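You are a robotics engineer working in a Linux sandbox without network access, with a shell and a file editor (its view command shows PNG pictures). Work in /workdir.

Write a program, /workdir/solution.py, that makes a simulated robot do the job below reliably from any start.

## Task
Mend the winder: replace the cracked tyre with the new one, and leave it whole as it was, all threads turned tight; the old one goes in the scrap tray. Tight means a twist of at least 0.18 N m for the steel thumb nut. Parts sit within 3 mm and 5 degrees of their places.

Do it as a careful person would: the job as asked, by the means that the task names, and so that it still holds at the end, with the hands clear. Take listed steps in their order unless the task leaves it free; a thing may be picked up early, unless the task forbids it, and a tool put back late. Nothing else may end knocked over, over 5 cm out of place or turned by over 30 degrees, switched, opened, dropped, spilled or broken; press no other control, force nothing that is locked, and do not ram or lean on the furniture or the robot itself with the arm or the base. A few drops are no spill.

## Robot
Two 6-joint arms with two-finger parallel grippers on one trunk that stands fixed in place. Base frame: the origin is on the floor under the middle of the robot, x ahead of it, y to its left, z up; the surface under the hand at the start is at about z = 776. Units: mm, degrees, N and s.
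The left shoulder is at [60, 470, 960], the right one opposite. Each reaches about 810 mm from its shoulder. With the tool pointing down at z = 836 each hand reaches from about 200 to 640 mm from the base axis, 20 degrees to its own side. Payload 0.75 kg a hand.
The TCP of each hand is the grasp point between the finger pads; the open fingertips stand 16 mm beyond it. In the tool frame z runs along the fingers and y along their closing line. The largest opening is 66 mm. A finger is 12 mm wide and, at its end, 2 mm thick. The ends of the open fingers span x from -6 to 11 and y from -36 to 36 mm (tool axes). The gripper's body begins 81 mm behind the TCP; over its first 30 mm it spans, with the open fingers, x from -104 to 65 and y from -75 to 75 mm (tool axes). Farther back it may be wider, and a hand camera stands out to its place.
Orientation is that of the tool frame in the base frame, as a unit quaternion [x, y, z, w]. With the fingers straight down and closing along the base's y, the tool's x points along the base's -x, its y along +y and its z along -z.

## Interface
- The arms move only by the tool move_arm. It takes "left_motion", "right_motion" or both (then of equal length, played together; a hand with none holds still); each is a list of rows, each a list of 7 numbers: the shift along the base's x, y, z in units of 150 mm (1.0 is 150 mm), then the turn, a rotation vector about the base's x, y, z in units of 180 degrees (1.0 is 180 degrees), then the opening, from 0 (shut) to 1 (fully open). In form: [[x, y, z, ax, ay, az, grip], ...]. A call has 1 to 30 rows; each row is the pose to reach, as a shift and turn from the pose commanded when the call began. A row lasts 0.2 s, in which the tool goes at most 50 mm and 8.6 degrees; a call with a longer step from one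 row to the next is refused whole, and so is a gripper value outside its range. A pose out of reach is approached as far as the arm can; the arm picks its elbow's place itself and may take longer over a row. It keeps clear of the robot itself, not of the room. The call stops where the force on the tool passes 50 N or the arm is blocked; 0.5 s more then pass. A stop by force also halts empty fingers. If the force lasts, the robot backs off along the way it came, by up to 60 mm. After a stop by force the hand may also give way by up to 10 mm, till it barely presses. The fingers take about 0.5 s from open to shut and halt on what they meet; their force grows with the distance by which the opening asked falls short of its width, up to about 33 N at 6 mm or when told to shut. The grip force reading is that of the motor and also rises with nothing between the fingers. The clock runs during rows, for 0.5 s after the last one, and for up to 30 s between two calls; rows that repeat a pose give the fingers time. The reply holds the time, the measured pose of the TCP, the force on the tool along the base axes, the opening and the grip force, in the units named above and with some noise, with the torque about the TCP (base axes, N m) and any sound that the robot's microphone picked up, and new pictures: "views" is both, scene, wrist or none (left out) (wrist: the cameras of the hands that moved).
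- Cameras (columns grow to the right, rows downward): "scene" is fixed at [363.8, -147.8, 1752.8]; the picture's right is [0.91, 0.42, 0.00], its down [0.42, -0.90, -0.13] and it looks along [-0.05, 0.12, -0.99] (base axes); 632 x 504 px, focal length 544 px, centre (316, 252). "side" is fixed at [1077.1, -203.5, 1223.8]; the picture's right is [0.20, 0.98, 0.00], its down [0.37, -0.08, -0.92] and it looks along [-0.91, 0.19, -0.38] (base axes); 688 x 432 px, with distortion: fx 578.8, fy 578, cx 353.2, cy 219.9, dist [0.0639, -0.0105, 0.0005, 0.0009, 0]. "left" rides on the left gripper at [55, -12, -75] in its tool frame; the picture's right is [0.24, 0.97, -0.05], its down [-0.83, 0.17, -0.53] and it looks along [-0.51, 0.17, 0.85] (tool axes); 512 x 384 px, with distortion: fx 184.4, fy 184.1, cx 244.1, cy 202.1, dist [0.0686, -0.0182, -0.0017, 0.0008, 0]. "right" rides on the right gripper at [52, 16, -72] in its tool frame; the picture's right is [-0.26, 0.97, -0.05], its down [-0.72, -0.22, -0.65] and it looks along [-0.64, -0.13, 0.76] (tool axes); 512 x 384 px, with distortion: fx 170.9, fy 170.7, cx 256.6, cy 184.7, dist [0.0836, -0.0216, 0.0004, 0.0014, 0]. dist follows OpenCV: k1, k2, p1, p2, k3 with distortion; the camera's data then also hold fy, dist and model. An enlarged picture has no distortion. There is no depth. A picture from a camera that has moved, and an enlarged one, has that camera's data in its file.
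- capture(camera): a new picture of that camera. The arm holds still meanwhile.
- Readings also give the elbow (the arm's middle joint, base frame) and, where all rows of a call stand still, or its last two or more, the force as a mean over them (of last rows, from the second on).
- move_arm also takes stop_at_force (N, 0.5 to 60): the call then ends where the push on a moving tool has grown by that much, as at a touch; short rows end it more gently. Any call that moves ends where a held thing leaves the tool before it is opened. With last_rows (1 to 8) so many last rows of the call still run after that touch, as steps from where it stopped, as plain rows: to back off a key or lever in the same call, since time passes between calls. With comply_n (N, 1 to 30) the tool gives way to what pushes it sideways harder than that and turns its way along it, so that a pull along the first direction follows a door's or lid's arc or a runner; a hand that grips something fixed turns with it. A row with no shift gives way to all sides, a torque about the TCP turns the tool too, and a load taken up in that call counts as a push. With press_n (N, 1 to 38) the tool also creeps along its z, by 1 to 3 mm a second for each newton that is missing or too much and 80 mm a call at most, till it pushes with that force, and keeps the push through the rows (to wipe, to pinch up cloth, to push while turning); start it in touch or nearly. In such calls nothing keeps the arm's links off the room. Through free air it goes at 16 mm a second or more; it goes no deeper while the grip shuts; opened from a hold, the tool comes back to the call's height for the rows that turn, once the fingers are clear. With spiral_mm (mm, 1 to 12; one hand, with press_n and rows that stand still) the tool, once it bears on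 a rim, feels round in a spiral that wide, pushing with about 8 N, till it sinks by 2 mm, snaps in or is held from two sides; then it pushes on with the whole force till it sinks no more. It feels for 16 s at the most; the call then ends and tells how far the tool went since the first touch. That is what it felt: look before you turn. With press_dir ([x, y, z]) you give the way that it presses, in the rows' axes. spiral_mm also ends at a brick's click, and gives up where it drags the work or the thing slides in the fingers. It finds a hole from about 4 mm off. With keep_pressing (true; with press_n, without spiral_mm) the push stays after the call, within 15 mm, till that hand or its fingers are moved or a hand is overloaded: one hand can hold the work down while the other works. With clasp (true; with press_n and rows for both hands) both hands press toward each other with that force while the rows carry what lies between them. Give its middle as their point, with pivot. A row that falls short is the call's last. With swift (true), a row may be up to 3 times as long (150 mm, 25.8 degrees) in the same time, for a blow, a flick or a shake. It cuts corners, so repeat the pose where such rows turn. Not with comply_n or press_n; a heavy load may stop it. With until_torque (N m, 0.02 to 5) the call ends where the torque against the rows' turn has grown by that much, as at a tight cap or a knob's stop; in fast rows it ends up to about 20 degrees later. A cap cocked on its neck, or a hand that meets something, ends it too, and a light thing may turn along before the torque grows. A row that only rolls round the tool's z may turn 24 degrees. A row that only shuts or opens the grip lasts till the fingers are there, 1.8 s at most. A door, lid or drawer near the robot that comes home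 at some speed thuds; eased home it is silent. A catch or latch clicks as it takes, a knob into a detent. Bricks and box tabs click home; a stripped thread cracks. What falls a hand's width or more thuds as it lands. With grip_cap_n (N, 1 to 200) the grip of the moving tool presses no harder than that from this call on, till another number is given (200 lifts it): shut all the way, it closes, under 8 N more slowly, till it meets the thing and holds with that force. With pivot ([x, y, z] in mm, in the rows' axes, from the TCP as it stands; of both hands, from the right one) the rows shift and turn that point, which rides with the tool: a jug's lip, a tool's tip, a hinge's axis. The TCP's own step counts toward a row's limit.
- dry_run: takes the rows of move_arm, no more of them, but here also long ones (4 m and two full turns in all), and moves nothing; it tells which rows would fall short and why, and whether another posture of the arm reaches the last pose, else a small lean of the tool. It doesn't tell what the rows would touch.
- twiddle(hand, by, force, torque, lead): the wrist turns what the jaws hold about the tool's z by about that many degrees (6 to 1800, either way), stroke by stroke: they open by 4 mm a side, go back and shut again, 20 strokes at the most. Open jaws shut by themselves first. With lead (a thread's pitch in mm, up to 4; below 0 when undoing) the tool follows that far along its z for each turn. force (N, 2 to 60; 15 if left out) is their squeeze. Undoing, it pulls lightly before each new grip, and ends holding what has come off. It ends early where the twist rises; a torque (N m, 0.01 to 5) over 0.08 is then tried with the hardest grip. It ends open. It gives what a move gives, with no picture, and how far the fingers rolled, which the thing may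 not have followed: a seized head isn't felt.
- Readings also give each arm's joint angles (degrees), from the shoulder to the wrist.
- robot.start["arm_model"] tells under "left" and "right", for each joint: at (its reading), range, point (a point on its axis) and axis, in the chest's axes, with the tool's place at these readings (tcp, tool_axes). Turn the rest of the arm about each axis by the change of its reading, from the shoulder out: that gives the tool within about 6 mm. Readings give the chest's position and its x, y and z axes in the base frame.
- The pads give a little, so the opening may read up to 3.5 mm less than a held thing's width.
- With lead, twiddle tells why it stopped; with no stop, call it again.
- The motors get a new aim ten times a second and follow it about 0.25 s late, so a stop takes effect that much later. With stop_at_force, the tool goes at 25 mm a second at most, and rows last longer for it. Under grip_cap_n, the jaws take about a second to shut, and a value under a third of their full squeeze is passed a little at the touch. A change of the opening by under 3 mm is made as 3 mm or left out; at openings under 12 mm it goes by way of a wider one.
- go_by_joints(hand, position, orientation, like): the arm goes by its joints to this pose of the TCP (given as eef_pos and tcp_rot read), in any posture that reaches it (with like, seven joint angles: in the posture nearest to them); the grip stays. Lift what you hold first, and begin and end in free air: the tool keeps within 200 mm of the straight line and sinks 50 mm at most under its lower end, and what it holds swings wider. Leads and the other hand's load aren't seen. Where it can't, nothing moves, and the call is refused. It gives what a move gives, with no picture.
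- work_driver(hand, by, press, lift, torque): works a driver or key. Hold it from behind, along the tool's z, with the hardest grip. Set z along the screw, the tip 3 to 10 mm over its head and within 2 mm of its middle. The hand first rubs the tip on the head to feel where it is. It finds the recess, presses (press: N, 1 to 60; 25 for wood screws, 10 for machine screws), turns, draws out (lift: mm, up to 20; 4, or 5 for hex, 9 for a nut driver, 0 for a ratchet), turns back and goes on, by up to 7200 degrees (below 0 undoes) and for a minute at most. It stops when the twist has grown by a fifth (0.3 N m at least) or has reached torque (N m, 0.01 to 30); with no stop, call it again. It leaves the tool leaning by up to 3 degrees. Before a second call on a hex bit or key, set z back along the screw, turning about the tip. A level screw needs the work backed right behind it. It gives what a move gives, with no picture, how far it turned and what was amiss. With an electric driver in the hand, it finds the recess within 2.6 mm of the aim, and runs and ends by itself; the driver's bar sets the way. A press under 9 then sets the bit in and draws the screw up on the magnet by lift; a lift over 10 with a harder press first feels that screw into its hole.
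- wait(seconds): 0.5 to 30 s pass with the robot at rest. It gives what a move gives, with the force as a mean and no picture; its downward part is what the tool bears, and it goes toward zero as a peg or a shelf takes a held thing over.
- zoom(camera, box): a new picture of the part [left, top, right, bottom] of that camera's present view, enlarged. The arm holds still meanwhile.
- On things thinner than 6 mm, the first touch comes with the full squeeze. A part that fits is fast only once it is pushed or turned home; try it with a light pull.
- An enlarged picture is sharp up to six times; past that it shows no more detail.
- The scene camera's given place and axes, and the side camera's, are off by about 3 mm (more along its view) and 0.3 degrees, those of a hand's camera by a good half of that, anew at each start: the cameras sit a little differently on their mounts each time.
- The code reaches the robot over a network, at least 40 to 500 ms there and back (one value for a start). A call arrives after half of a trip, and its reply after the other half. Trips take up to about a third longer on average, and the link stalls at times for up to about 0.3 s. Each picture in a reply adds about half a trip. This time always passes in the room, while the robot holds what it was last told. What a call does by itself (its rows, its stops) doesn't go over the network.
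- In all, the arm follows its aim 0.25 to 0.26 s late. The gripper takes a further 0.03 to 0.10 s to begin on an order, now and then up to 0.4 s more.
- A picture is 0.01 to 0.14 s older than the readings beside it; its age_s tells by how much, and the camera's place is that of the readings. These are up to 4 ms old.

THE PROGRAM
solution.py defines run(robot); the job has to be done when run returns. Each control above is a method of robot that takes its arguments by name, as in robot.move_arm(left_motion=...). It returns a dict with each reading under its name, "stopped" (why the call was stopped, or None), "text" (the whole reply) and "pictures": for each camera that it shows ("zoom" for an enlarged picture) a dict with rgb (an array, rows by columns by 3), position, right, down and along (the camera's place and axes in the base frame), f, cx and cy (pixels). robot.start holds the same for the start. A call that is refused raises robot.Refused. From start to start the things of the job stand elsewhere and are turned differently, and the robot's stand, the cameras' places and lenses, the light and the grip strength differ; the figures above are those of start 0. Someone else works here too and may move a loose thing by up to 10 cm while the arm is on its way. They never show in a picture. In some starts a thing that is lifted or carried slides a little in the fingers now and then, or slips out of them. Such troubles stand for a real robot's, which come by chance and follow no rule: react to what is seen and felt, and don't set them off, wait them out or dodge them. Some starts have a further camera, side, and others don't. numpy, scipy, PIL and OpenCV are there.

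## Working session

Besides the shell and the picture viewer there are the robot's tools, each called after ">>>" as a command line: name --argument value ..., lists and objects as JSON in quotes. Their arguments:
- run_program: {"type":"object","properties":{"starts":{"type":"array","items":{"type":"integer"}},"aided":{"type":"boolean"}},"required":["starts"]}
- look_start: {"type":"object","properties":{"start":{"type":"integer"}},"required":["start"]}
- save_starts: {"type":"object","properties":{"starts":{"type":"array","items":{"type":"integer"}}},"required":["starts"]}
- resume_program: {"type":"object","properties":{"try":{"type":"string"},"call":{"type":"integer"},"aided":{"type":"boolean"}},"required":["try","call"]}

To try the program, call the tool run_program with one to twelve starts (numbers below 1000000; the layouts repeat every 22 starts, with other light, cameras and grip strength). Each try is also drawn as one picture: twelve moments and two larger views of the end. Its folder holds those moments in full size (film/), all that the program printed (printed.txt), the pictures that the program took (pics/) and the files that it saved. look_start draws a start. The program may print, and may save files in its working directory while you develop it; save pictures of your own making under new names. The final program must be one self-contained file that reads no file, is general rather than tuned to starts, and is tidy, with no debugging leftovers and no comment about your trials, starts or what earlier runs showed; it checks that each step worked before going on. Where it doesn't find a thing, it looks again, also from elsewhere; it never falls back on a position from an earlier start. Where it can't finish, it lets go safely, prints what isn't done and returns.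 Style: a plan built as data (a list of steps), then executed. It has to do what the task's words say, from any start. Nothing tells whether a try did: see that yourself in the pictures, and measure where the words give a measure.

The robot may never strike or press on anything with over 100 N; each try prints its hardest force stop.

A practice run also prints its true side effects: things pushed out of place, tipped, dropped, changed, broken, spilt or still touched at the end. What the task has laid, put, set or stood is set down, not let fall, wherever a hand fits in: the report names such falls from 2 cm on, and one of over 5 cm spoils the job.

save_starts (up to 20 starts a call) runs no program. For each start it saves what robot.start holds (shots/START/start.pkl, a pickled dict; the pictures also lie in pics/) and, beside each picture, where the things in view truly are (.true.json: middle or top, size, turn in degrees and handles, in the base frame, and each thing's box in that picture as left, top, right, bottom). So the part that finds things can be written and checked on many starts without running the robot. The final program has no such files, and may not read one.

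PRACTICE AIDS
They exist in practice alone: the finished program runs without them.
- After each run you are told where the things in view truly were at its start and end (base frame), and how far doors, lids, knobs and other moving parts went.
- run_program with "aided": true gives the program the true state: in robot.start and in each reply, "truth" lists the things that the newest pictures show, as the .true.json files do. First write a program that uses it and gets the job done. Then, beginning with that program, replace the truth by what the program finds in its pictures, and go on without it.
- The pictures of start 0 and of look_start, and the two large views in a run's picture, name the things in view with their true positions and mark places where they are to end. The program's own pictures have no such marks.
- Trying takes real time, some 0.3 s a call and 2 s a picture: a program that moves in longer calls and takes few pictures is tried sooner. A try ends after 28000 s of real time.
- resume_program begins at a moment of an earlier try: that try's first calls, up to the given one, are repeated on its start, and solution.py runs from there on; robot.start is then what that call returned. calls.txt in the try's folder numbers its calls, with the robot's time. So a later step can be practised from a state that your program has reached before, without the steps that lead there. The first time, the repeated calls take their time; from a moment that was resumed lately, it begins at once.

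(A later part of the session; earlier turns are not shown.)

```bash
cd /workdir && cat src/35_arm.py src/40_bench.py
```

```text
class Arm:
    """One arm. Its public poses are true poses: the readings with their measured error taken out."""
    ROW_UNITS = np.array([150, 150, 150, 180, 180, 180.0])
    SHOULDER = 1

    def __init__(self, robot, side):
        self.robot, self.side = robot, side
        self.chain = Chain(robot.start, side)
        self.reply = robot.start
        self.aim = self.read                # the pose last commanded
        self.aim_known = False
        self.opening = WIDE_OPEN
        self.bias = np.zeros(6)             # how far the friction bands lie off the usual ones
        self.error = np.zeros(6)
        self.idle_twists = []
        self.load, self.hold = None, None   # the part in the fingers, and the tool's pose in its frame
        self.parked = self.calibrated = False
        self.lens = robot.start["pictures"][side]
        axes = np.array([self.lens[name] for name in ("right", "down", "along")]).T
        self.mount = inv(self.read) @ pose(self.lens["position"], axes)

    # Readings

    def reading(self, name):
        return np.array(self.reply[f"{self.side}_{name}"], float)

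    @property
    def read(self):
        return pose(self.reading("eef_pos"), Rotation.from_quat(self.reading("tcp_rot")).as_matrix())

    @property
    def joints(self):
        q = self.reading("joint angles")[Chain.JOINTS]
        return q + self.chain.small_step(q, difference(self.read, self.chain.forward(q)[0]), 1.5, 0.7)

    @property
    def width(self):
        return float(self.reading("grip_width"))

    @property
    def twist(self):
        """The torque against a clockwise roll, beyond the wrist's own friction."""
        return -self.reading("torque") @ self.read[:3, 2] - np.mean(self.idle_twists or [0.0])

    @property
    def tool(self):
        return displaced(self.read, self.error_at(self.read))

    def bearing(self, point):
        return heading(point[:2] - self.chain.shoulder[:2])

    def radius(self, point):
        return norm(point[..., :2] - self.chain.shoulder[:2], axis=-1)

    def error_at(self, T):
        """The readings' error swings round with the arm's first joint."""
        return (self.error.reshape(2, 3) @ turn(UP, self.bearing(T[:3, 3])).T).ravel()

    def learn(self, true_pose):
        swung = turn(UP, self.bearing(true_pose[:3, 3]))
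        self.error = (difference(true_pose, self.read).reshape(2, 3) @ swung).ravel()

    def over(self, place, hold, roll=0.0):
        """The tool's pose with this hold on a round part; at roll 0 its camera is on the shoulder's side."""
        point = place[:3, 3]
        return pose(point, swing(UP, place[:3, 2]) @ turn(UP, self.bearing(point) + roll)) @ hold

    # Camera

    def look(self, point=None, radius=None):
        """The hand camera's view; given a point and a radius there, enlarged on that."""
        return self.mounted(photograph(self.robot, self.side, self.mounted(self.lens), point, radius))

    def mounted(self, picture):
        place = dict(zip(("right", "down", "along", "position"), (self.tool @ self.mount)[:3].T))
        return View({**picture, **place}, [(finger, self.tool) for finger in finger_shape(self.width)])

    def calibrate_camera(self):
        """Correct the camera's place on the hand by where it sees the fingertips."""
        shifts = []
        for opening in (62, 36):
            self.set_grip(opening)
            view = self.look(apply(self.tool, (3, 0, 8)), 15 + opening / 2)
            view.screens = []
            tips = fit(view, fingertip_shape(self.width), self.tool, (2, 2, 2.5, 0, 0, 0, 0), search=5, tries=1)
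            if tips.support > SURE:
                shifts.append(apply(inv(self.tool), tips.pose[:3, 3]))
        if shifts:
            self.mount = pose(-np.mean(shifts, axis=0)) @ self.mount

    # Commands

    def band(self, q):
        """The least and the greatest lead of the command over the joints that their friction bears."""
        reach = self.radius(apply(self.chain.forward(q)[0], (0, 0, -150)))
        return self.bias + [[-0.15, -0.0054 * reach - 0.05, -0.62, -0.14, -0.07, -0.22],
                            [0.15, -0.0017 * reach + 0.61, -0.18, 0.14, 0.17, 0.22]]

    def lead_for(self, before, after, lead):
        """The command's lead that takes the joints from before to after, through their friction."""
        low, high = self.band(after)
        return np.select([after - before > 0.04, after - before < -0.04], [high, low], lead)

    def note_bias(self, moved):
        q = self.joints
        off = self.chain.inverse(self.aim, q) - q - self.lead_for(q - moved, q, 0)
        self.bias += (np.abs(moved) > [0.15, 0.5, 0.15, 0.15, 0.15, 0.15]) * np.clip(off / 2, -0.3, 0.3)

    def take_reply(self, reply, aim):
        self.reply, self.aim, self.parked = reply, aim, False
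        if reply["stopped"]:
            self.aim, self.aim_known = self.read, False
        if self.load and self.width < self.load.radius:
            part, self.load = self.load, None
            part.pose = part.level = None
            raise Setback(f"the {part.name} slipped out of the fingers")

    def send(self, changes, **options):
        """Run rows that are changes of the present aim."""
        rows = [[*map(float, change / self.ROW_UNITS), self.opening / WIDE_OPEN] for change in changes]
        reply = self.robot.move_arm(**{f"{self.side}_motion": rows}, **options)
        self.take_reply(reply, displaced(self.aim, changes[-1]))

    def play(self, aims, **options):
        aims = in_short_steps(self.aim, aims)
        for first in range(0, len(aims), 16):
            self.send([difference(aim, self.aim) for aim in aims[first:first + 16]], **options)
            if self.reply["stopped"]:
                raise Setback(f"the {self.side} arm was {self.reply['stopped']}")

    def jump(self, command):
        """In free air, command these joint angles outright. The robot's aim is then known exactly."""
        aim = self.chain.forward(command)[0]
        try:
            reply = self.robot.go_by_joints(
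                hand=self.side, position=aim[:3, 3].tolist(), like=np.insert(command, 2, 0).tolist(),
                orientation=Rotation.from_matrix(aim[:3, :3]).as_quat().tolist())
        except self.robot.Refused:
            self.play([aim])
        else:
            self.aim_known = True
            self.take_reply(reply, aim)

    def anchor(self):
        if not self.aim_known:
            self.jump(self.joints + self.band(self.joints).mean(0))

        self.opening = float(np.clip(opening, 0, WIDE_OPEN))
        self.play([self.aim] * 2)

    # Moves in free air

    def travel(self, *goals, step=25.0):
        """Go along straight lines through the goals, with the wrist rolling the way that its range allows."""
        self.anchor()
        self.bias = np.zeros(6)
        here, q = self.read, self.joints
        before, lead, aims = q, self.band(q).mean(0), []
        for goal in goals:
            goal = self.chain.within_reach(displaced(goal, -self.error_at(goal)))
            roll = self.chain.roll_sense * (wrap(self.chain.inverse(goal, q)[5]) - q[5])
            way = difference(goal @ pose(R=turn(UP, -roll)), here)
            count = int(max(norm(way[:3]) / step, (norm(way[3:]) + abs(roll)) / 7.5)) + 1
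            for share in np.arange(1, count + 1) / count:
                before, q = q, self.chain.inverse(displaced(here, way * share) @ pose(R=turn(UP, roll * share)), q)
                lead = self.lead_for(before, q, lead)
                aims.append(self.chain.forward(q + lead)[0])
            here = goal
        self.play(aims)

    def nudge(self, change):
        """A small move. The stiff shoulder joint rests if the others can do it."""
        q = self.joints
        move = self.chain.small_step(q, change, 0.5, [0.01, 100, 0.01, 0.01, 0.01, 0.01])
        if norm(self.chain.forward(q)[1] @ move - change) > 0.9 or norm(change[:3]) > 20:
            move = self.chain.inverse(displaced(self.read, change), q) - q
        self.jump(q + move + self.lead_for(q, q + move, self.band(q).mean(0)))
        moved = self.joints - q
        self.note_bias(moved)
        self.bias += ((np.abs(move) > 0.04) & (np.abs(moved) < 0.3 * np.abs(move))) * np.clip(move / 2, -0.3, 0.3)

    def settle(self, goal, across=0.7, height=1.2):
        """Nudge the fingertips to within these distances of the goal, as far as friction allows."""
        goal, tips = self.chain.within_reach(displaced(goal, -self.error_at(goal))), pose((0, 0, FINGERTIP))
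        for slack in np.linspace(1, 2, 10):
            miss = difference(goal @ tips, self.read @ tips) / slack
            if norm(miss[:2]) < across and abs(miss[2]) < height and norm(miss[3:]) < 1.2:
                break
            self.nudge(difference(goal, self.read))

    def roll_to(self, roll):
        """Roll the free wrist, and note what torque that takes."""
        self.anchor()
        way = -roll - self.chain.roll_sense * self.joints[5]
        self.roll(way)
        if way > 30:
            self.idle_twists.append(-self.reading("torque") @ self.read[:3, 2])

    # Moves in touch

    def roll(self, degrees, step=22.0, **options):
        """Turn about the wrist's axis, clockwise from above if positive. Returns how far it went."""
        start, count = self.joints[5], int(abs(degrees) / step) + 1
        self.send([np.r_[0, 0, 0, self.aim[:3, 2] * degrees * (i + 1) / count] for i in range(count)], **options)
        return self.chain.roll_sense * (self.joints[5] - start)

    def wring(self, degrees):
        """Turn about the middle of the pads, where the grip is firmest."""
        count, middle = int(abs(degrees) / 5) + 1, pose((PAD_MIDDLE, 0, 0))
        self.play([self.aim @ middle @ pose(R=turn(UP, degrees * (i + 1) / count)) @ inv(middle)
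                   for i in range(count)])

    def creep(self, goal, force, steer=5.0):
        """Feel straight down or up to the goal, steering over the first stretch.

        Ends early where the way is barred with that force. Returns the height still to go.
        """
        start, tips = self.tool[2, 3], pose((0, 0, FINGERTIP))
        sense = np.sign(goal[2, 3] - start)
        limit = force + (FRICTION_UP if sense > 0 else FRICTION_DOWN)
        for _ in range(int(abs(goal[2, 3] - start) / 2) + 14):
            q, height = self.joints, self.tool[2, 3]
            miss = difference(goal @ tips, self.tool @ tips)
            if sense * miss[2] < 0.5:
                break
            change = np.r_[0.6 * miss[:2] * (abs(height - start) < steer), 2.2 * sense, 0, 0, 0]
            command = self.chain.inverse(self.aim, q)
            low, high = (q + self.band(q))[:, self.SHOULDER]
            edge = (-np.inf, low + 0.25) if sense > 0 else (high - 0.25, np.inf)
            command[self.SHOULDER] = np.clip(command[self.SHOULDER], *edge)
            self.play([self.chain.forward(command + self.chain.small_step(q, change, 1.0, 0.3))[0]])
            barred = -sense * self.reading("ft_force")[2] - limit
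            if barred > 8 or barred > 0 and abs(self.tool[2, 3] - height) < 1.0:
                break
        return sense * (goal[2, 3] - self.tool[2, 3])

    def relax(self):
        """Stop pushing, so that the hand stays put when it lets go."""
        q = self.joints
        low, high = q + self.band(q)
        command = np.clip(self.chain.inverse(self.aim, q), low, high)
        command[self.SHOULDER] = (low + high)[self.SHOULDER] / 2
        self.play([self.chain.forward(command)[0]])


def in_short_steps(start, aims):
    """The same poses, with more between them where a step is too long for one row."""
    steps = []
    for aim in aims:
        way = difference(aim, start)
        count = int(max(norm(way[:3]) / 48, norm(way[3:]) / 8.3)) + 1
        steps += [displaced(start, way * (i + 1) / count) for i in range(count)]
        start = aim
    return steps


def photograph(robot, camera, view, point, radius):
    """A new picture from a camera; given a point, enlarged on that radius round it."""
    if point is None:
        return robot.capture(camera=camera)["pictures"][camera]
    half = np.clip(radius * view.pixels_per_mm(point), view.size[1] / 12, view.size[1] / 2.4)
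    half = half * view.size / view.size[1]
    middle = np.clip(view.project(point), half, view.size - half)
    box = [int(v) for v in (*(middle - half), *(middle + half))]
    return robot.zoom(camera=camera, box=box)["pictures"]["zoom"]


# ---------------------------------------------------------------- knowing where things are

class Bench:
    """The winder, the tray and the parts, as the cameras last showed them."""

    def __init__(self, robot):
        self.robot = robot
        self.arms = [Arm(robot, side) for side in ("left", "right")]
        self.fixed = {name: View(picture) for name, picture in robot.start["pictures"].items()
                      if name in ("scene", "side")}
        self.parts = {part.name: part for part in parts_list()}
        self.body = winder_body() + spindle_shape()
        self.table, self.size = TABLE_GUESS, 1.0
        self.winder = self.tray = self.tray_size = None

    @property
    def main(self):
        """The arm that is nearer to the spindle."""
        return min(self.arms, key=lambda arm: arm.radius(self.winder[:3, 3]))

    def on_spindle(self, level):
        return raised(self.winder, level * self.size)

    def place_of(self, part):
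        return part.pose if part.level is None else self.on_spindle(part.level)

    def level_of(self, T):
        return (T[2, 3] - self.table) / self.size

    def off_spindle(self, T):
        return norm((T - self.winder)[:2, 3])

    def stack(self):
        return [part for part in self.parts.values() if part.level is not None]

    def winder_shape(self):
        return self.body + [part.cover(part.level) for part in self.stack()]

    def match(self, view, solids, T, freedom, search, tries=2):
        found = fit(view, solids, sized(T, self.size), (*freedom, 0), search, tries)
        return found._replace(pose=sized(found.pose, 1 / self.size))

    # Getting about

    def aloft(self, T, height=ALOFT):
        return raised(T, self.table + height - T[2, 3])

    def rise(self, arm):
        if arm.tool[2, 3] < self.table + ALOFT - 8:
            arm.travel(self.aloft(arm.tool), step=8)

    def park(self, *arms):
        for arm in arms or self.arms:
            if not arm.parked:
                self.rise(arm)
                arm.travel(arm.over(pose(arm.chain.shoulder * (1, 1.1, 1) + (240, 0, 40)), pose(R=DOWN)))
                arm.parked = True

    def go_above(self, arm, T, height=ALOFT):
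        self.park(*(other for other in self.arms if other is not arm))
        self.rise(arm)
        arm.travel(self.aloft(T, height))

    def outlooks(self):
        """Ways of looking over the table: the fixed cameras, then the free hands from several places."""
        self.park()
        for camera in sorted(self.fixed):
            yield lambda point=None, radius=None: View(
                photograph(self.robot, camera, self.fixed[camera], point, radius))
        for arm in self.arms:
            for x, y in () if arm.load else ((420, 90), (460, 280), (330, 330)):
                place = pose((x, np.copysign(y, arm.chain.shoulder[1]), 0))
                self.go_above(arm, arm.over(place, pose(R=DOWN)), 190)
                yield arm.look

    # The winder

    def find_winder(self):
        for look in self.outlooks():
            guesses = [raised(guess, -16) for guess in Chart(look(), self.table + 16).winder_guesses()]
            view = look((guesses[0] + guesses[1])[:3, 3] / 2 + 20 * UP, 125)
            found = max((fit(view, self.winder_shape(), sized(guess, self.size), (8, 8, 0, 0.5, 0.5, 6, 4), 10)
                         for guess in guesses), key=lambda f: f.support)
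            if found.support > SURE:
                if not any(arm.calibrated for arm in self.arms):
                    self.size, self.seen_from = norm(found.pose[:3, 0]), view.eye[2]
                self.winder = pose((*found.pose[:2, 3], self.table), turn(UP, heading(found.pose[:, 0])))
                return
        raise Setback("the winder is not to be seen")

    def sight(self, arm, search=0.0):
        """Fit the winder in the hand's view. That gives its place, and the tool's true tilt and height."""
        view, freedom = arm.look(), (20, 20, 20, 8, 8, 8)
        if arm.load:
            view.screens.append((arm.load.cover(), sized(arm.tool @ inv(arm.hold), self.size)))
        fits = [self.match(view, self.winder_shape(), self.winder, freedom, search or 6, 3 if search else 1)]
        if fits[0].support < SURE + 0.1:
            guesses = [raised(guess, -16) for guess in Chart(view, self.table + 16).winder_guesses()]
            fits += [self.match(view, self.winder_shape(), guess, freedom, 30, 3) for guess in [fits[0].pose] + guesses]
        found = max(fits, key=lambda f: f.support)
        if found.support < SURE or angle(found.pose[:3, 2], UP) > 12:
            self.winder = None
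            raise Setback("the winder is not where it was")
        tool, relative = arm.tool, inv(arm.tool) @ found.pose
        tool = pose(tool[:3, 3], swing(found.pose[:3, 2], UP) @ tool[:3, :3])
        arm.learn(raised(tool, self.table - (tool @ relative)[2, 3]))
        self.winder = arm.tool @ relative

    def calibrate(self, arm):
        """Before an arm's first job: set its camera by the fingertips and its readings by the winder."""
        if arm.calibrated:
            return
        self.go_above(arm, arm.over(self.winder, pose(R=DOWN)), ALOFT + 36)
        arm.calibrate_camera()
        self.sight(arm, search=30)
        if not any(other.calibrated for other in self.arms):
            self.size *= 1 + arm.error[2] / (self.seen_from - self.table)
            self.table -= arm.error[2]
            self.winder[2, 3], arm.error[2] = self.table, 0.0
        if arm is self.main:
            self.find_wrist_axis(arm)
        arm.calibrated = True

    def find_wrist_axis(self, arm):
        """Shift the camera's place until the stud seems to stand still while the wrist rolls."""
        arm.travel(self.aloft(arm.over(self.winder, pose(R=DOWN))), step=8)
        rows, seen = [], []
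        for roll in (120, 0, -120):
            arm.roll_to(roll)
            self.sight(arm, search=10)
            rows.append(np.hstack([np.eye(2), -arm.tool[:2, :2]]))
            seen.append(self.winder[:2, 3])
        x, y = np.linalg.lstsq(np.vstack(rows), np.concatenate(seen), rcond=None)[0][2:]
        ray = (0, 0, self.level_of(arm.tool) - STUD_TOP) - arm.mount[:3, 3]
        arm.mount = pose((x, y, ray[2] * (ray[:2] @ (x, y)) / (ray[:2] @ ray[:2]))) @ arm.mount

    # The tray and free places

    def spot_tray(self, view):
        found = Chart(view, self.table + 16).tray()
        self.tray, self.tray_size = (raised(found[0], -12), found[1]) if found else (None, None)
        return found is not None

    def find_tray(self):
        if not any(self.spot_tray(look()) for look in self.outlooks()):
            raise Setback("the scrap tray is not to be seen")

    def find_free_places(self):
        """Bare places on the table, within the main arm's easy reach, to lay parts on."""
        for look in self.outlooks():
            chart = Chart(look(), self.table)
            room, radius = chart.room(self.winder[:3, 3]), self.main.radius(chart.points)
            effort = 0.12 * norm(chart.points - self.winder[:3, 3], axis=2) + 0.6 * np.maximum(radius - 535, 0)
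            taken, self.free = [part.pose for part in self.parts.values() if part.pose is not None], []
            while len(self.free) < 4:
                for place in taken + self.free:
                    room = np.minimum(room, norm(chart.points - place[:3, 3], axis=2) - 22)
                merit = np.where((room > 32) & (np.abs(radius - 430) < 150), np.minimum(room, 55) - effort, -np.inf)
                if np.isinf(merit.max()):
                    break
                self.free.append(pose(chart.points.reshape(-1, 3)[merit.argmax()]))
            if len(self.free) >= 2:
                return
        raise Setback("there is no free place on the table")

    # The parts

    def resting_place(self, eye, point, part):
        """Where a part that is seen towards this point would lie: on the winder, or else on the table."""
        plate, motor = self.body[:2]
        top = max([37.5] + [other.level + other.height for other in self.stack()])
        for level, low, high in [(top, -15, 15)] + [(b.high[2], b.low[:2], b.high[:2]) for b in (motor, plate)] + [
                (3, -np.inf, np.inf)]:
            z = self.table + (level + part.height / 2) * self.size
            middle = eye + (point - eye) * (eye[2] - z) / (eye[2] - point[2])
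            local = apply(inv(sized(self.winder, self.size)), middle)[:2]
            if np.all((low < local) & (local < high)):
                return pose(middle - UP * part.height / 2)

    def recognise(self, view, part, guess, search):
        """The part's pose in this view, if something of its shape and colour is near the guess."""
        depth = 10 if view.pixels_per_mm(guess[:3, 3]) > view.f[0] / 400 else 0
        found = self.match(view, part.shape, guess, (10, 10, depth, 8, 8, 0), search, 3)
        face = apply(sized(found.pose, self.size), circle(24) * 0.8 * part.radius + part.height * UP)
        face = face[view.shows(face)]
        if found.support < SURE or len(face) < 8:
            return None
        return found.pose

    def seek(self, look, part):
        """Look for a part in all that one camera shows."""
        view = look()
        chart = Chart(view, self.table + part.height)
        spool = apply(sized(self.winder, self.size), (*SPOOL, 50))
        for point in chart.rounds(part.radius * self.size, part.tint, 3):
            guess = self.resting_place(view.eye, point, part)
            if norm(view.project(point) - view.project(spool)) > 15 * view.pixels_per_mm(spool):
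                part.pose = self.recognise(look(guess[:3, 3], 55), part, guess, 15)
                if part.pose is not None:
                    return True
        return False

    def find(self, part):
        if not any(self.seek(look, part) for look in self.outlooks()):
            raise Setback(f"the {part.name} is not to be seen")

    def gauge(self, arm, part, level, play):
        """The fit of the topmost part on the spindle, near this level and with this much play."""
        guess = self.on_spindle(level)
        stud = can(3, 0, max(STUD_TOP - level, 1))
        view = arm.look(apply(guess, UP * part.height / 2), part.radius + 18)
        return self.match(view, part.shape + [stud], guess, (play, play, 5, 3 * play, 3 * play, 0), 4, 1)

    def inspect_load(self, arm):
        """Measure how the part sits in the fingers now."""
        part, guess = arm.load, arm.tool @ inv(arm.hold)
        view = arm.look(apply(guess, UP * part.height / 2), part.radius + 18)
        found = self.match(view, part.shape, guess, (4, 1, 4, 2, 6, 0), 6)
        if found.support > SURE - 0.1:
            arm.hold = inv(found.pose) @ arm.tool
```

```bash
cd /workdir && cat src/50_job.py; cat dev/rec.py dev/util.py 2>/dev/null || cat rec.py util.py
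```

```text
# ---------------------------------------------------------------- handling parts

def hold_at(lean=0.0, offset=PAD_MIDDLE, gap=1.2):
    """The tool's pose in the frame of a part that it grips, with the fingertips this gap above its underside."""
    R = turn((0, 1, 0), -lean) @ DOWN
    return pose(UP * (gap + 5 * abs(R[0, 2])), R) @ pose((-offset, 0, -FINGERTIP))


class Handler(Bench):
    """Picks parts up and puts them down."""

    def opening_for(self, part):
        return 2 * part.radius * self.size + 13

    def obstacles(self):
        """Points on the winder and on the tray's rim."""
        points = np.vstack([solid.edges[::2, 0] for solid in winder_body()] + [(*SPOOL, 65), (-78.6, -27, 40)])
        points = apply(sized(self.winder, self.size), points)
        if self.tray is not None:
            rim = circle(80)[:, :2]
            rim = rim / np.abs(rim).max(1, keepdims=True) * (self.tray_size / 2 - 3)
            points = np.vstack([points, apply(self.tray, np.c_[rim, np.full(len(rim), 20)])])
        return points

    def best_roll(self, arm, part, place, hold, obstacles):
        """How awkward this hold is at this place at best, and the roll for that."""
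        hand = hand_shape(2 * part.radius * self.size, self.opening_for(part))

        def awkwardness(roll):
            T = arm.over(place, hold, roll)
            points, spare = apply(inv(T), obstacles), arm.chain.spare_reach(T)
            cramp = sum(max(wish - hull.distance(points), 0) ** 2 / wish ** 2
                        for hull, wish in zip(hand, (6, 6, 14, 14)))
            return (40 * cramp + 12 * (max(30 - spare, 0) / 20) ** 2 + 40 * max(7 - spare, 0)
                    + 60 * abs(T[2, 1]) + abs(roll) / 45)

        return min((awkwardness(roll), roll) for roll in range(-160, 161, 8))

    def best_hold(self, part, destination, arms, obstacles):
        """The arm and the hold that suit both the part's place and its destination. Leaning lengthens the reach."""
        if part is self.parts["thumb nut"]:
            return self.main, hold_at(offset=1.0, gap=3.0)

        def awkwardness(choice):
            arm, lean = choice
            return abs(lean) / 3 + sum(self.best_roll(arm, part, place, hold_at(lean), obstacles)[0]
                                       for place in (self.place_of(part), destination))

        arm, lean = min(itertools.product(arms, range(0, 45, 4)), key=awkwardness)
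        return arm, hold_at(lean)

    def locate(self, arm, part, search):
        """Measure a part's pose with the hand that hovers over it."""
        if part.level is not None:
            self.sight(arm, search)
            return self.place_of(part)
        part.pose = self.recognise(arm.look(part.pose[:3, 3], part.radius + 15 + search), part, part.pose, search)
        if part.pose is None and not self.seek(arm.look, part):
            raise Setback(f"the {part.name} is not where it was")
        return part.pose

    def fetch(self, part, destination):
        """Get a part into the hand that can best take it to the destination."""
        for arm in self.arms:
            if arm.load is part:
                return arm
        if self.place_of(part) is None:
            self.find(part)
        obstacles, expected = self.obstacles(), self.place_of(part)
        arm, hold = self.best_hold(part, destination, self.arms, obstacles)
        self.calibrate(arm)
        arm.opening = self.opening_for(part)
        roll = self.best_roll(arm, part, expected, hold, obstacles)[1]
        self.go_above(arm, arm.over(pose(expected[:3, 3]), hold, roll))
        place = self.locate(arm, part, 22)
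        if norm((place - expected)[:2, 3]) > 30:
            raise Setback(f"the {part.name} has been moved")
        if self.level_of(place) < 5.5 or angle(place[:3, 2], UP) > 6:
            board = Chart(arm.look(), self.table + 8).wood()
            distance = norm(board[:, :2] - place[:2, 3], axis=1) - part.radius * self.size
            obstacles = np.vstack([obstacles, board[(distance > 4) & (distance < 25)]])
        roll = self.best_roll(arm, part, place, hold, obstacles)[1]
        clear = part.height + 8
        arm.travel(self.aloft(arm.over(place, hold, roll)))
        arm.travel(raised(arm.over(place, hold, roll), clear + 12 * (part.level is not None)), step=8)
        for height in (clear, 3):
            place = self.locate(arm, part, 8)
            if norm((arm.over(place, hold, roll) - arm.tool)[:2, 3]) > 15:
                raise Setback(f"the {part.name} has been moved")
            arm.settle(raised(arm.over(place, hold, roll), max(height, clear - 4)), 1.0, 3.0)
        arm.travel(raised(arm.over(place, hold, roll), 2), step=4)
        arm.settle(arm.over(place, hold, roll))
        self.grip(arm, part)
        arm.load, arm.hold = part, inv(place) @ arm.tool
        if self.off_spindle(place) < part.radius and not self.draw_off(arm, part):
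            raise Setback(f"the {part.name} doesn't come off the spindle")
        part.pose = part.level = None
        self.rise(arm)
        return arm

    def grip(self, arm, part):
        arm.set_grip(0)
        if abs(arm.width + 1 - 2 * part.radius * self.size) > 3.5:
            arm.set_grip(self.opening_for(part))
            raise Setback(f"the fingers missed the {part.name}")

    def let_go(self, arm):
        part, arm.load = arm.load, None
        part.pose = arm.tool @ inv(arm.hold)
        arm.relax()
        arm.set_grip(self.opening_for(part))

    def draw_off(self, arm, part):
        """Draw the gripped part up the spindle. If it stays on the winder, let go of it and return False."""
        start, before = arm.tool, self.level_of(arm.tool @ inv(arm.hold))
        part.level = None
        arm.creep(raised(start, 6), 6)
        self.sight(arm)
        self.inspect_load(arm)
        level = self.level_of(arm.tool @ inv(arm.hold))
        if level < before + 2.5:
            arm.creep(raised(arm.tool, -7), 0)
            self.let_go(arm)
            part.pose, part.level = None, before
            return False
        if level < part.entry + 2:
            arm.creep(raised(arm.tool, part.entry + 3 - level), 12, steer=30)
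        if level < STUD_TOP + 4:
            arm.travel(raised(arm.tool, STUD_TOP + 8 - self.level_of(arm.tool @ inv(arm.hold))), step=4)
        return True

    def bring(self, arm, place):
        """Carry the load over a place. Returns the roll that suits that place."""
        roll = self.best_roll(arm, arm.load, place, arm.hold, self.obstacles())[1]
        self.go_above(arm, arm.over(place, arm.hold, roll))
        return roll

    def set_down(self, arm, place, roll):
        """Lower the load till the surface bears it, let go, and see that it lies there."""
        part = arm.load
        arm.travel(raised(arm.over(place, arm.hold, roll), 28), step=10)
        self.inspect_load(arm)
        arm.travel(raised(arm.over(place, arm.hold, roll), 10), step=5)
        if arm.creep(raised(arm.over(place, arm.hold, roll), -12), 2) < 1:
            raise Setback(f"nothing bears the {part.name} there")
        self.let_go(arm)
        arm.travel(raised(arm.tool, 35), step=5)
        self.locate(arm, part, 8)

    def lay_aside(self, part):
        if not self.free:
            self.find_free_places()
        arm = self.fetch(part, self.free[0])
        place = self.free.pop(0)
        roll = self.bring(arm, place)
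        view = arm.look()
        view.screens.append((can(part.radius + 5, -4, part.height + 4), arm.tool @ inv(arm.hold)))
        chart = Chart(view, self.table)
        if np.sum(norm(chart.points[chart.clutter()] - place[:3, 3], axis=1) < part.radius + 8) > 40:
            self.free = []
            raise Setback("something has been put on the free place")
        self.set_down(arm, place, roll)

    def scrap(self, part):
        if self.tray is None:
            self.find_tray()
        arm, expected = self.fetch(part, self.tray), self.tray
        self.bring(arm, expected)
        if not self.spot_tray(arm.look()) or norm((self.tray - expected)[:2, 3]) > 25:
            self.tray = None
            raise Setback("the scrap tray is not where it was")
        self.set_down(arm, self.tray, self.bring(arm, self.tray))
        if np.any(np.abs(apply(inv(self.tray), part.pose[:3, 3])[:2]) > self.tray_size / 2 - part.radius):
            raise Setback(f"the {part.name} is not inside the tray")

    def offer(self, arm, roll):
        """Line the load up with the spindle and lower it till it is borne. Returns the level reached."""
        part = arm.load
        self.sight(arm, search=15)
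        self.inspect_load(arm)
        for level in sorted({STUD_TOP + 8, part.entry + 8}, reverse=True):
            goal = arm.over(self.on_spindle(level), arm.hold, roll)
            arm.travel(goal, step=5)
            arm.settle(goal, 1.5, 3.0)
            self.sight(arm)
        self.inspect_load(arm)
        arm.settle(arm.over(self.on_spindle(part.entry + 3), arm.hold, roll), 0.8)
        self.sight(arm)
        arm.settle(arm.over(self.on_spindle(part.entry + 2.5), arm.hold, roll), 0.4)
        arm.creep(arm.over(self.on_spindle(part.seat - 4), arm.hold, roll), 3)
        self.sight(arm)
        self.inspect_load(arm)
        return self.level_of(arm.tool @ inv(arm.hold))

    def mount(self, part):
        """Put a tyre or the disc on the spindle, and see that it sits there."""
        arm = self.fetch(part, self.on_spindle(part.seat))
        roll = self.bring(arm, self.on_spindle(part.seat))
        level = self.offer(arm, roll)
        if level > part.entry - 2.5:
            arm.creep(raised(arm.tool, 6), 10)
            raise Setback(f"the {part.name} doesn't go on")
        if level > part.seat + 1:
            arm.creep(raised(arm.tool, part.seat - level - 2), 16)
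        self.let_go(arm)
        arm.travel(raised(arm.tool, part.height + 6), step=4)
        part.level = part.seat
        self.sight(arm)
        found = self.gauge(arm, part, part.seat, 1.0)
        if (found.support < SURE - 0.1 or abs(self.level_of(found.pose) - part.seat) > 2
                or self.off_spindle(found.pose) > 2.2 or angle(found.pose[:3, 2], UP) > 4):
            part.level = None
            raise Setback(f"the {part.name} doesn't sit right")
        part.pose = None


# ---------------------------------------------------------------- the thumb nut

class Mender(Handler):
    """Works the thumb nut.

    A nut that runs freely is spun in long strokes on the wrist's axis. There it is near the edge
    of the pads, so a tight nut is wrung in short strokes from their middle instead.
    """
    SPIN, WRING = 160, 40       # half the length of a stroke

    def survey(self):
        self.find_winder()
        self.find_tray()
        self.find(self.parts["new tyre"])
        self.find_free_places()

    def reach_nut(self, arm, nut):
        """Bring the open fingers down round the nut."""
        self.calibrate(arm)
        arm.opening = self.opening_for(nut)
        self.go_above(arm, arm.over(self.winder, pose(R=DOWN)))
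        self.sight(arm, search=20)
        self.gauge_nut(arm, nut)
        goal = arm.over(self.place_of(nut), hold_at(offset=1.0, gap=4.0))
        arm.settle(raised(goal, 16), 1.5, 3.0)
        arm.travel(raised(goal, 2), step=4)

    def gauge_nut(self, arm, nut):
        found = self.gauge(arm, nut, nut.level, 0.25)
        if found.support > SURE - 0.1:
            nut.level = self.level_of(found.pose)
        elif found.support < 0.3:
            nut.level = None
            raise Setback("the thumb nut is not on the stud")

    def take_nut(self, arm, nut, roll, offset):
        """With the open fingers round the nut, roll to the start of a stroke and grip."""
        arm.roll_to(roll)
        self.sight(arm)
        self.gauge_nut(arm, nut)
        arm.settle(arm.over(self.place_of(nut), hold_at(offset=offset, gap=3.2), roll), 0.6, 1.3)
        self.grip(arm, nut)

    def unscrew(self, nut):
        """Turn the nut off the stud. It ends in the hand."""
        if nut.level is None:
            return
        arm = self.main
        self.reach_nut(arm, nut)
        for _ in range(8):
            self.take_nut(arm, nut, -self.WRING, PAD_MIDDLE)
            twists = []
            for _ in range(4):
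                arm.wring(-self.WRING / 2)
                twists.append(arm.twist + 2 * np.mean(arm.idle_twists))
            arm.set_grip(self.opening_for(nut))
            if np.mean(twists) > -0.07:
                break
        else:
            raise Setback("the thumb nut doesn't come loose")
        for stroke in range(20):
            self.take_nut(arm, nut, -self.SPIN, 1.0)
            nut.level -= PITCH * arm.roll(-2 * self.SPIN) / 360
            if nut.level > STUD_TOP - 2.2 or stroke >= 10:
                arm.load, arm.hold = nut, inv(self.place_of(nut)) @ arm.tool
                arm.hold = pose(R=turn(UP, 90 - heading(arm.hold[:, 1]))) @ arm.hold
                if self.draw_off(arm, nut):
                    return
            arm.set_grip(self.opening_for(nut))
        raise Setback("the thumb nut doesn't come off")

    def start_thread(self, nut):
        """Set the nut on the stud, give it its first turn, and try it with a light pull."""
        arm = self.fetch(nut, self.on_spindle(nut.seat))
        self.go_above(arm, arm.over(self.winder, arm.hold, self.SPIN))
        if self.offer(arm, self.SPIN) > nut.entry - 1.5:
            arm.creep(raised(arm.tool, 6), 10)
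            raise Setback("the thumb nut doesn't find the stud")
        arm.roll(2 * self.SPIN, step=12, until_torque=0.15)
        self.sight(arm)
        self.inspect_load(arm)
        if self.draw_off(arm, nut):
            raise Setback("the thread didn't take")

    def run_down(self, nut):
        """Spin the nut down till it begins to bear on the disc."""
        arm = self.main
        self.reach_nut(arm, nut)
        for _ in range(16):
            self.take_nut(arm, nut, self.SPIN, 1.0)
            near = nut.level < nut.seat + 1.8
            turned = arm.roll(2 * self.SPIN, step=8 if near else 22, until_torque=0.09 if near else 0.15)
            nut.level -= PITCH * turned / 360
            stopped = arm.reply["stopped"]
            arm.set_grip(self.opening_for(nut))
            if stopped and near:
                return
        raise Setback("the thumb nut doesn't run down")

    def tighten(self, nut):
        arm = self.main
        self.reach_nut(arm, nut)
        for _ in range(14):
            self.take_nut(arm, nut, self.WRING, PAD_MIDDLE)
            twists = []
            while len(twists) < 2 * self.WRING / 5 and np.sum(twists[-3:]) / 3 < TIGHT_AIM:
                arm.wring(5)
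                twists.append(arm.twist)
            arm.set_grip(self.opening_for(nut))
            if np.mean(twists[-3:]) > TIGHT + 0.06:
                return
        raise Setback("the thumb nut doesn't get tight")


# ---------------------------------------------------------------- the plan

Step = namedtuple("Step", "what action parts")

PLAN = [
    Step("find the winder, the tray and the new tyre", Mender.survey, []),
    Step("unscrew the thumb nut", Mender.unscrew, ["thumb nut"]),
    Step("lay the thumb nut aside", Mender.lay_aside, ["thumb nut"]),
    Step("lay the clamp disc aside", Mender.lay_aside, ["clamp disc"]),
    Step("put the cracked tyre in the scrap tray", Mender.scrap, ["cracked tyre"]),
    Step("fit the new tyre", Mender.mount, ["new tyre"]),
    Step("put the clamp disc back", Mender.mount, ["clamp disc"]),
    Step("start the thumb nut on its thread", Mender.start_thread, ["thumb nut"]),
    Step("run the thumb nut down", Mender.run_down, ["thumb nut"]),
    Step("tighten the thumb nut", Mender.tighten, ["thumb nut"]),
    Step("take the hands clear", Mender.park, []),
]
ATTEMPTS = 5


def carry_out(mender, step):
    """Try a step a few times over. Returns None once it has worked, or else the last thing that went wrong."""
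    trouble = None
    for _ in range(ATTEMPTS):
        try:
            if trouble and mender.winder is None:
                mender.find_winder()
            step.action(mender, *(mender.parts[name] for name in step.parts))
            return None
        except (Setback, mender.robot.Refused) as setback:
            trouble = setback
            print(f"{step.what}: {trouble}")
    return trouble


def run(robot):
    mender = Mender(robot)
    for number, step in enumerate(PLAN):
        if carry_out(mender, step):
            print("Not done: " + "; ".join(rest.what for rest in PLAN[number:]))
            return
    print("The winder is mended.")
# ---- dev recorder ----
import pickle as _pk, traceback as _tb, sys as _sys, os as _os, time as _time
np.set_printoptions(precision=1,suppress=True,linewidth=250)
_LOG=None
def _log(*a): print(*a,file=_LOG,flush=True)
class _Rec:
    def __init__(s,robot):
        s._r=robot; s.start=robot.start; s.Refused=robot.Refused; s.log=[('start',{},s._pack(robot.start))]; s.n=0; s.truth={}
    def _pack(s,r):
        if not isinstance(r,dict): return r
        r=dict(r)
        r['pictures']={c:{**p,'rgb':None} for c,p in (r.get('pictures') or {}).items()}
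        return r
    def __getattr__(s,n):
        f=getattr(s._r,n)
        def g(**k):
            try: r=f(**k)
            except s.Refused as e: _log('REFUSED',n,e); raise
            s.n+=1; s.log.append((n,k,s._pack(r)))
            for t in r.get('truth') or []: s.truth[t['name']]=t
            if r.get('stopped'): _log('      STOP',r['stopped'])
            for l in r['text'].split('\n'):
                if 'sound' in l or 'heard' in l: _log('      SOUND',l)
            return r
        return g
_FITS=[]
def _wrap(cls,name,after):
    f=getattr(cls,name)
    def g(self,*a,**k):
        n=REC.n
        r=f(self,*a,**k); t=after(self,r,n,*a,**k)
        if t: _log(f'{REC.n:4d} {name}',*t)
        return r
    setattr(cls,name,g)
def _rel(T):
    W=M.winder if M.winder is not None else pose()
    return f'{T[:3,3]-W[:3,3]} tilt {np.degrees(T[:2,2])}'
def _st(a): return f"{a.side[0]} {_rel(a.tool)} j6 {a.joints[5]:.0f} F{a.reading('ft_force')} tw {a.twist:.2f} w {a.width} sp {a.chain.spare_reach(a.read):.0f}"
_fit=fit
def fit(view,solids,T,freedom,*a,**k):
    r=_fit(view,solids,T,freedom,*a,**k);who=_sys._getframe(1).f_code.co_name
    if who in('match','<genexpr>'):who=_sys._getframe(2).f_code.co_name
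    if not hasattr(view,'png'): view.png=cv2.imencode('.png',view.rgb)[1]
    _FITS.append(dict(n=REC.n,who=who,view={k:v for k,v in view.__dict__.items() if k not in('rgb','smooth')},solids=solids,T=T,freedom=freedom,a=a,k=k,pose=r.pose,support=r.support))
    _log(f'{REC.n:4d}    fit#{len(_FITS)-1} {who} {r.support:.2f} n{r.count} moved {(inv(T)@r.pose)[:3,3]} {rotvec(sized(r.pose,1/norm(r.pose[:3,0]))[:3,:3]@sized(T,1/norm(T[:3,0]))[:3,:3].T)}')
    return r
def _hold(a): H=inv(a.hold);return f'in hand {H[:3,3]} {np.degrees(H[:2,2])}'
_wrap(Arm,'settle',lambda s,r,n,g,*a:(REC.n-n,'calls miss',difference(g,s.tool),_st(s)))
_wrap(Arm,'travel',lambda s,r,n,*g,**k:('miss',difference(g[-1],s.tool),_st(s)))
_wrap(Arm,'creep',lambda s,r,n,*g,**k:(REC.n-n,'calls left %.1f'%r,_st(s)))
_wrap(Arm,'roll',lambda s,r,n,*g,**k:('%.0f'%r,_st(s)))
_wrap(Arm,'wring',lambda s,r,n,*g,**k:(_st(s),))
_wrap(Arm,'set_grip',lambda s,r,n,*g,**k:(_st(s),s.reading('finger_force')))
_wrap(Bench,'sight',lambda s,r,n,a,*g,**k:('err',a.error,'W',s.winder[:3,3],'%.1f'%heading(s.winder[:,0])))
_wrap(Bench,'calibrate',lambda s,r,n,a:REC.n>n and ('table %.1f size %.3f'%(s.table,s.size),'mount',a.mount[:3,3]))
_wrap(Arm,'calibrate_camera',lambda a,r,n:('mount',a.mount[:3,3]))
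_wrap(Bench,'inspect_load',lambda s,r,n,a:(_hold(a),_rel(a.tool@inv(a.hold))))
_wrap(Bench,'gauge',lambda s,r,n,*a:(_rel(r.pose),'level %.2f'%s.level_of(r.pose)))
_wrap(Handler,'best_hold',lambda s,r,n,*a,**k:(r[0].side,'lean %.0f'%angle(r[1][:3,2],-UP)))
def _state(m):
    ps=list(m.parts.values())
    return dict(m={k:v for k,v in m.__dict__.items() if k not in('robot','arms','fixed','parts','body','main')},
        arms=[{k:(v.name if k=='load' and v else v) for k,v in a.__dict__.items() if k not in('robot','chain','lens','reply')} for a in m.arms],
        main=m.arms.index(m.main) if m.__dict__.get('main') else None,
        parts={p.name:{k:v for k,v in p.__dict__.items() if k in('pose','level')} for p in ps})
_carry=carry_out;_CK={}
def carry_out(m,step):
    global M;M=m;i=_PLAN.index(step)
    _CK[i]=(REC.n,_pk.dumps(_state(m)));_log(f'== {i} {step.what} call {REC.n}');t=_time.process_time()
    if i==STOP_AT: raise SystemExit
    r=_carry(m,step);_log('   cpu %.0f'%(_time.process_time()-t))
    for k,t in REC.truth.items():
        if k in('steel thumb nut','brass clamp disc','cracked tyre','new tyre','table bobbin winder') and (not step.parts or step.parts[0] in k or 'winder' in k):_log('   truth',k,t.get('centre'),t.get('yaw'),t.get('tilt'))
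    return r
_print=print
def print(*a,**k):
    _print(*a,**k)
    if 'file' not in k:_log('!!',REC.n,*a)
_run=run;_PLAN=list(PLAN)
def run(robot):
    global REC,_LOG,Mender
    _LOG=open('trace.txt','w');REC=rec=_Rec(robot);first=dict(robot.start)
    try:
        if RESUME:
            first,ck=_pk.load(open(f'/workdir/runs/{RESUME[0]}/ck.pkl','rb'));rec.n,st=ck[RESUME[1]];st=_pk.loads(st)
            now,rec.start=rec.start,first;m=Mender(rec);m.__dict__.update(st['m'])
            for a,d in zip(m.arms,st['arms']):
                a.__dict__.update(d);a.load=m.parts.get(a.load);a.reply=now if 'left_eef_pos' in now else None
            if m.arms[0].reply is None:
                r=rec.wait(seconds=.5)
                for a in m.arms:a.reply=r
            if st.get('main') is not None:m.main=m.arms[st['main']]
            for n,d in st['parts'].items():m.parts[n].__dict__.update(d)
            PLAN[:]=_PLAN[RESUME[1]:];Mender=lambda r:m
        _run(rec)
    except SystemExit: pass
    except Exception: print(_tb.format_exc())
    finally:
        _pk.dump(rec.log,open('log.pkl','wb'));_pk.dump((first,_CK),open('ck.pkl','wb'))
        plain=lambda s:(type(s).__name__,s.__dict__)
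        for f in _FITS:f['solids']=[plain(s) for s in f['solids']];f['view']['screens']=[(plain(s),w) for s,w in f['view']['screens']]
        _pk.dump(_FITS,open('fits.pkl','wb'))
import pickle,glob,json,sys,time
for f in sorted(glob.glob('/workdir/src/*.py')): exec(compile(open(f).read(),f,'exec'))
np.set_printoptions(precision=2,suppress=True,linewidth=200)
def load(run,st='*'):
    d=glob.glob(f'/workdir/runs/{int(run):03d}_start{st}')[0]
    L=pickle.load(open(d+'/log.pkl','rb'))
    for n,k,r in L:
        if isinstance(r,dict):
            for p in r.get('pictures',{}).values(): p['rgb']=cv2.imdecode(p['rgb'],1)
    return L
def tool(r,S): return pose(r[S+'_eef_pos'],Rotation.from_quat(r[S+'_tcp_rot']).as_matrix())
def draw(view,items,k=2,text='',crop=None):
    im=cv2.resize(np.ascontiguousarray(view.rgb[:,:,::-1]),None,fx=k,fy=k,interpolation=cv2.INTER_CUBIC)
    for (solids,T),col in zip(items,[(0,255,0),(255,0,255),(0,255,255),(0,0,255)]):
        p,t,o=visible_outline(view,solids,T)
        for u in (view.project(apply(T,p))+.5)*k-.5: cv2.circle(im,(int(u[0]*8),int(u[1]*8)),6,col,-1,cv2.LINE_AA,3)
    if crop is not None: im=np.ascontiguousarray(im[int(crop[1]*k):int(crop[3]*k),int(crop[0]*k):int(crop[2]*k)])
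    cv2.putText(im,text,(5,22),0,.7,(0,255,255),2)
    return im
def sheet(ims,cols=3,w=640,out='/workdir/m.png',ratio=.75):
    h=int(w*ratio);o=[]
    for im in ims:
        k=min(w/im.shape[1],h/im.shape[0]);im=cv2.resize(im,None,fx=k,fy=k,interpolation=cv2.INTER_AREA)
        c=np.zeros((h,w,3),np.uint8);c[:im.shape[0],:im.shape[1]]=im[:h,:w];o.append(c)
    while len(o)%cols:o.append(o[0]*0)
    cv2.imwrite(out,np.vstack([np.hstack(o[j:j+cols]) for j in range(0,len(o),cols)]))
```

```bash
cd /workdir && ls runs | tail -5; ls runs/017_start12; wc -l runs/017_start*/trace.txt; grep -n "^!!\|^==\|STOP\|SOUND" runs/017_start12/trace.txt runs/017_start15/trace.txt | cut -c1-200
```

```text
016_start5
016_start7
017_start0
017_start12
017_start15
calls.txt
ck.pkl
film
film.png
fits.pkl
log.pkl
pics
printed.txt
solution.py
trace.txt
  508 runs/017_start0/trace.txt
  267 runs/017_start12/trace.txt
  196 runs/017_start15/trace.txt
  971 total
runs/017_start12/trace.txt:1:== 0 find the winder, the tray and the new tyre call 0
runs/017_start12/trace.txt:13:== 1 unscrew the thumb nut call 12
runs/017_start12/trace.txt:124:!! 114 unscrew the thumb nut: the thumb nut is not on the stud
runs/017_start12/trace.txt:128:== 2 lay the thumb nut aside call 114
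runs/017_start12/trace.txt:155:!! 150 lay the thumb nut aside: the thumb nut is not where it was
runs/017_start12/trace.txt:181:!! 185 lay the thumb nut aside: the thumb nut is not where it was
runs/017_start12/trace.txt:207:!! 220 lay the thumb nut aside: the thumb nut is not where it was
runs/017_start12/trace.txt:237:!! 260 lay the thumb nut aside: the thumb nut is not to be seen
runs/017_start12/trace.txt:263:!! 294 lay the thumb nut aside: the thumb nut is not where it was
runs/017_start12/trace.txt:267:!! 294 Not done: lay the thumb nut aside; lay the clamp disc aside; put the cracked tyre in the scrap tray; fit the new tyre; put the clamp disc back; start the thumb nu
runs/017_start15/trace.txt:1:== 0 find the winder, the tray and the new tyre call 0
runs/017_start15/trace.txt:13:== 1 unscrew the thumb nut call 11
runs/017_start15/trace.txt:124:!! 108 unscrew the thumb nut: the fingers missed the thumb nut
runs/017_start15/trace.txt:141:!! 124 unscrew the thumb nut: the fingers missed the thumb nut
runs/017_start15/trace.txt:158:!! 138 unscrew the thumb nut: the fingers missed the thumb nut
runs/017_start15/trace.txt:175:!! 151 unscrew the thumb nut: the fingers missed the thumb nut
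runs/017_start15/trace.txt:192:!! 167 unscrew the thumb nut: the fingers missed the thumb nut
runs/017_start15/trace.txt:196:!! 167 Not done: unscrew the thumb nut; lay the thumb nut aside; lay the clamp disc aside; put the cracked tyre in the scrap tray; fit the new tyre; put the clamp disc b
```

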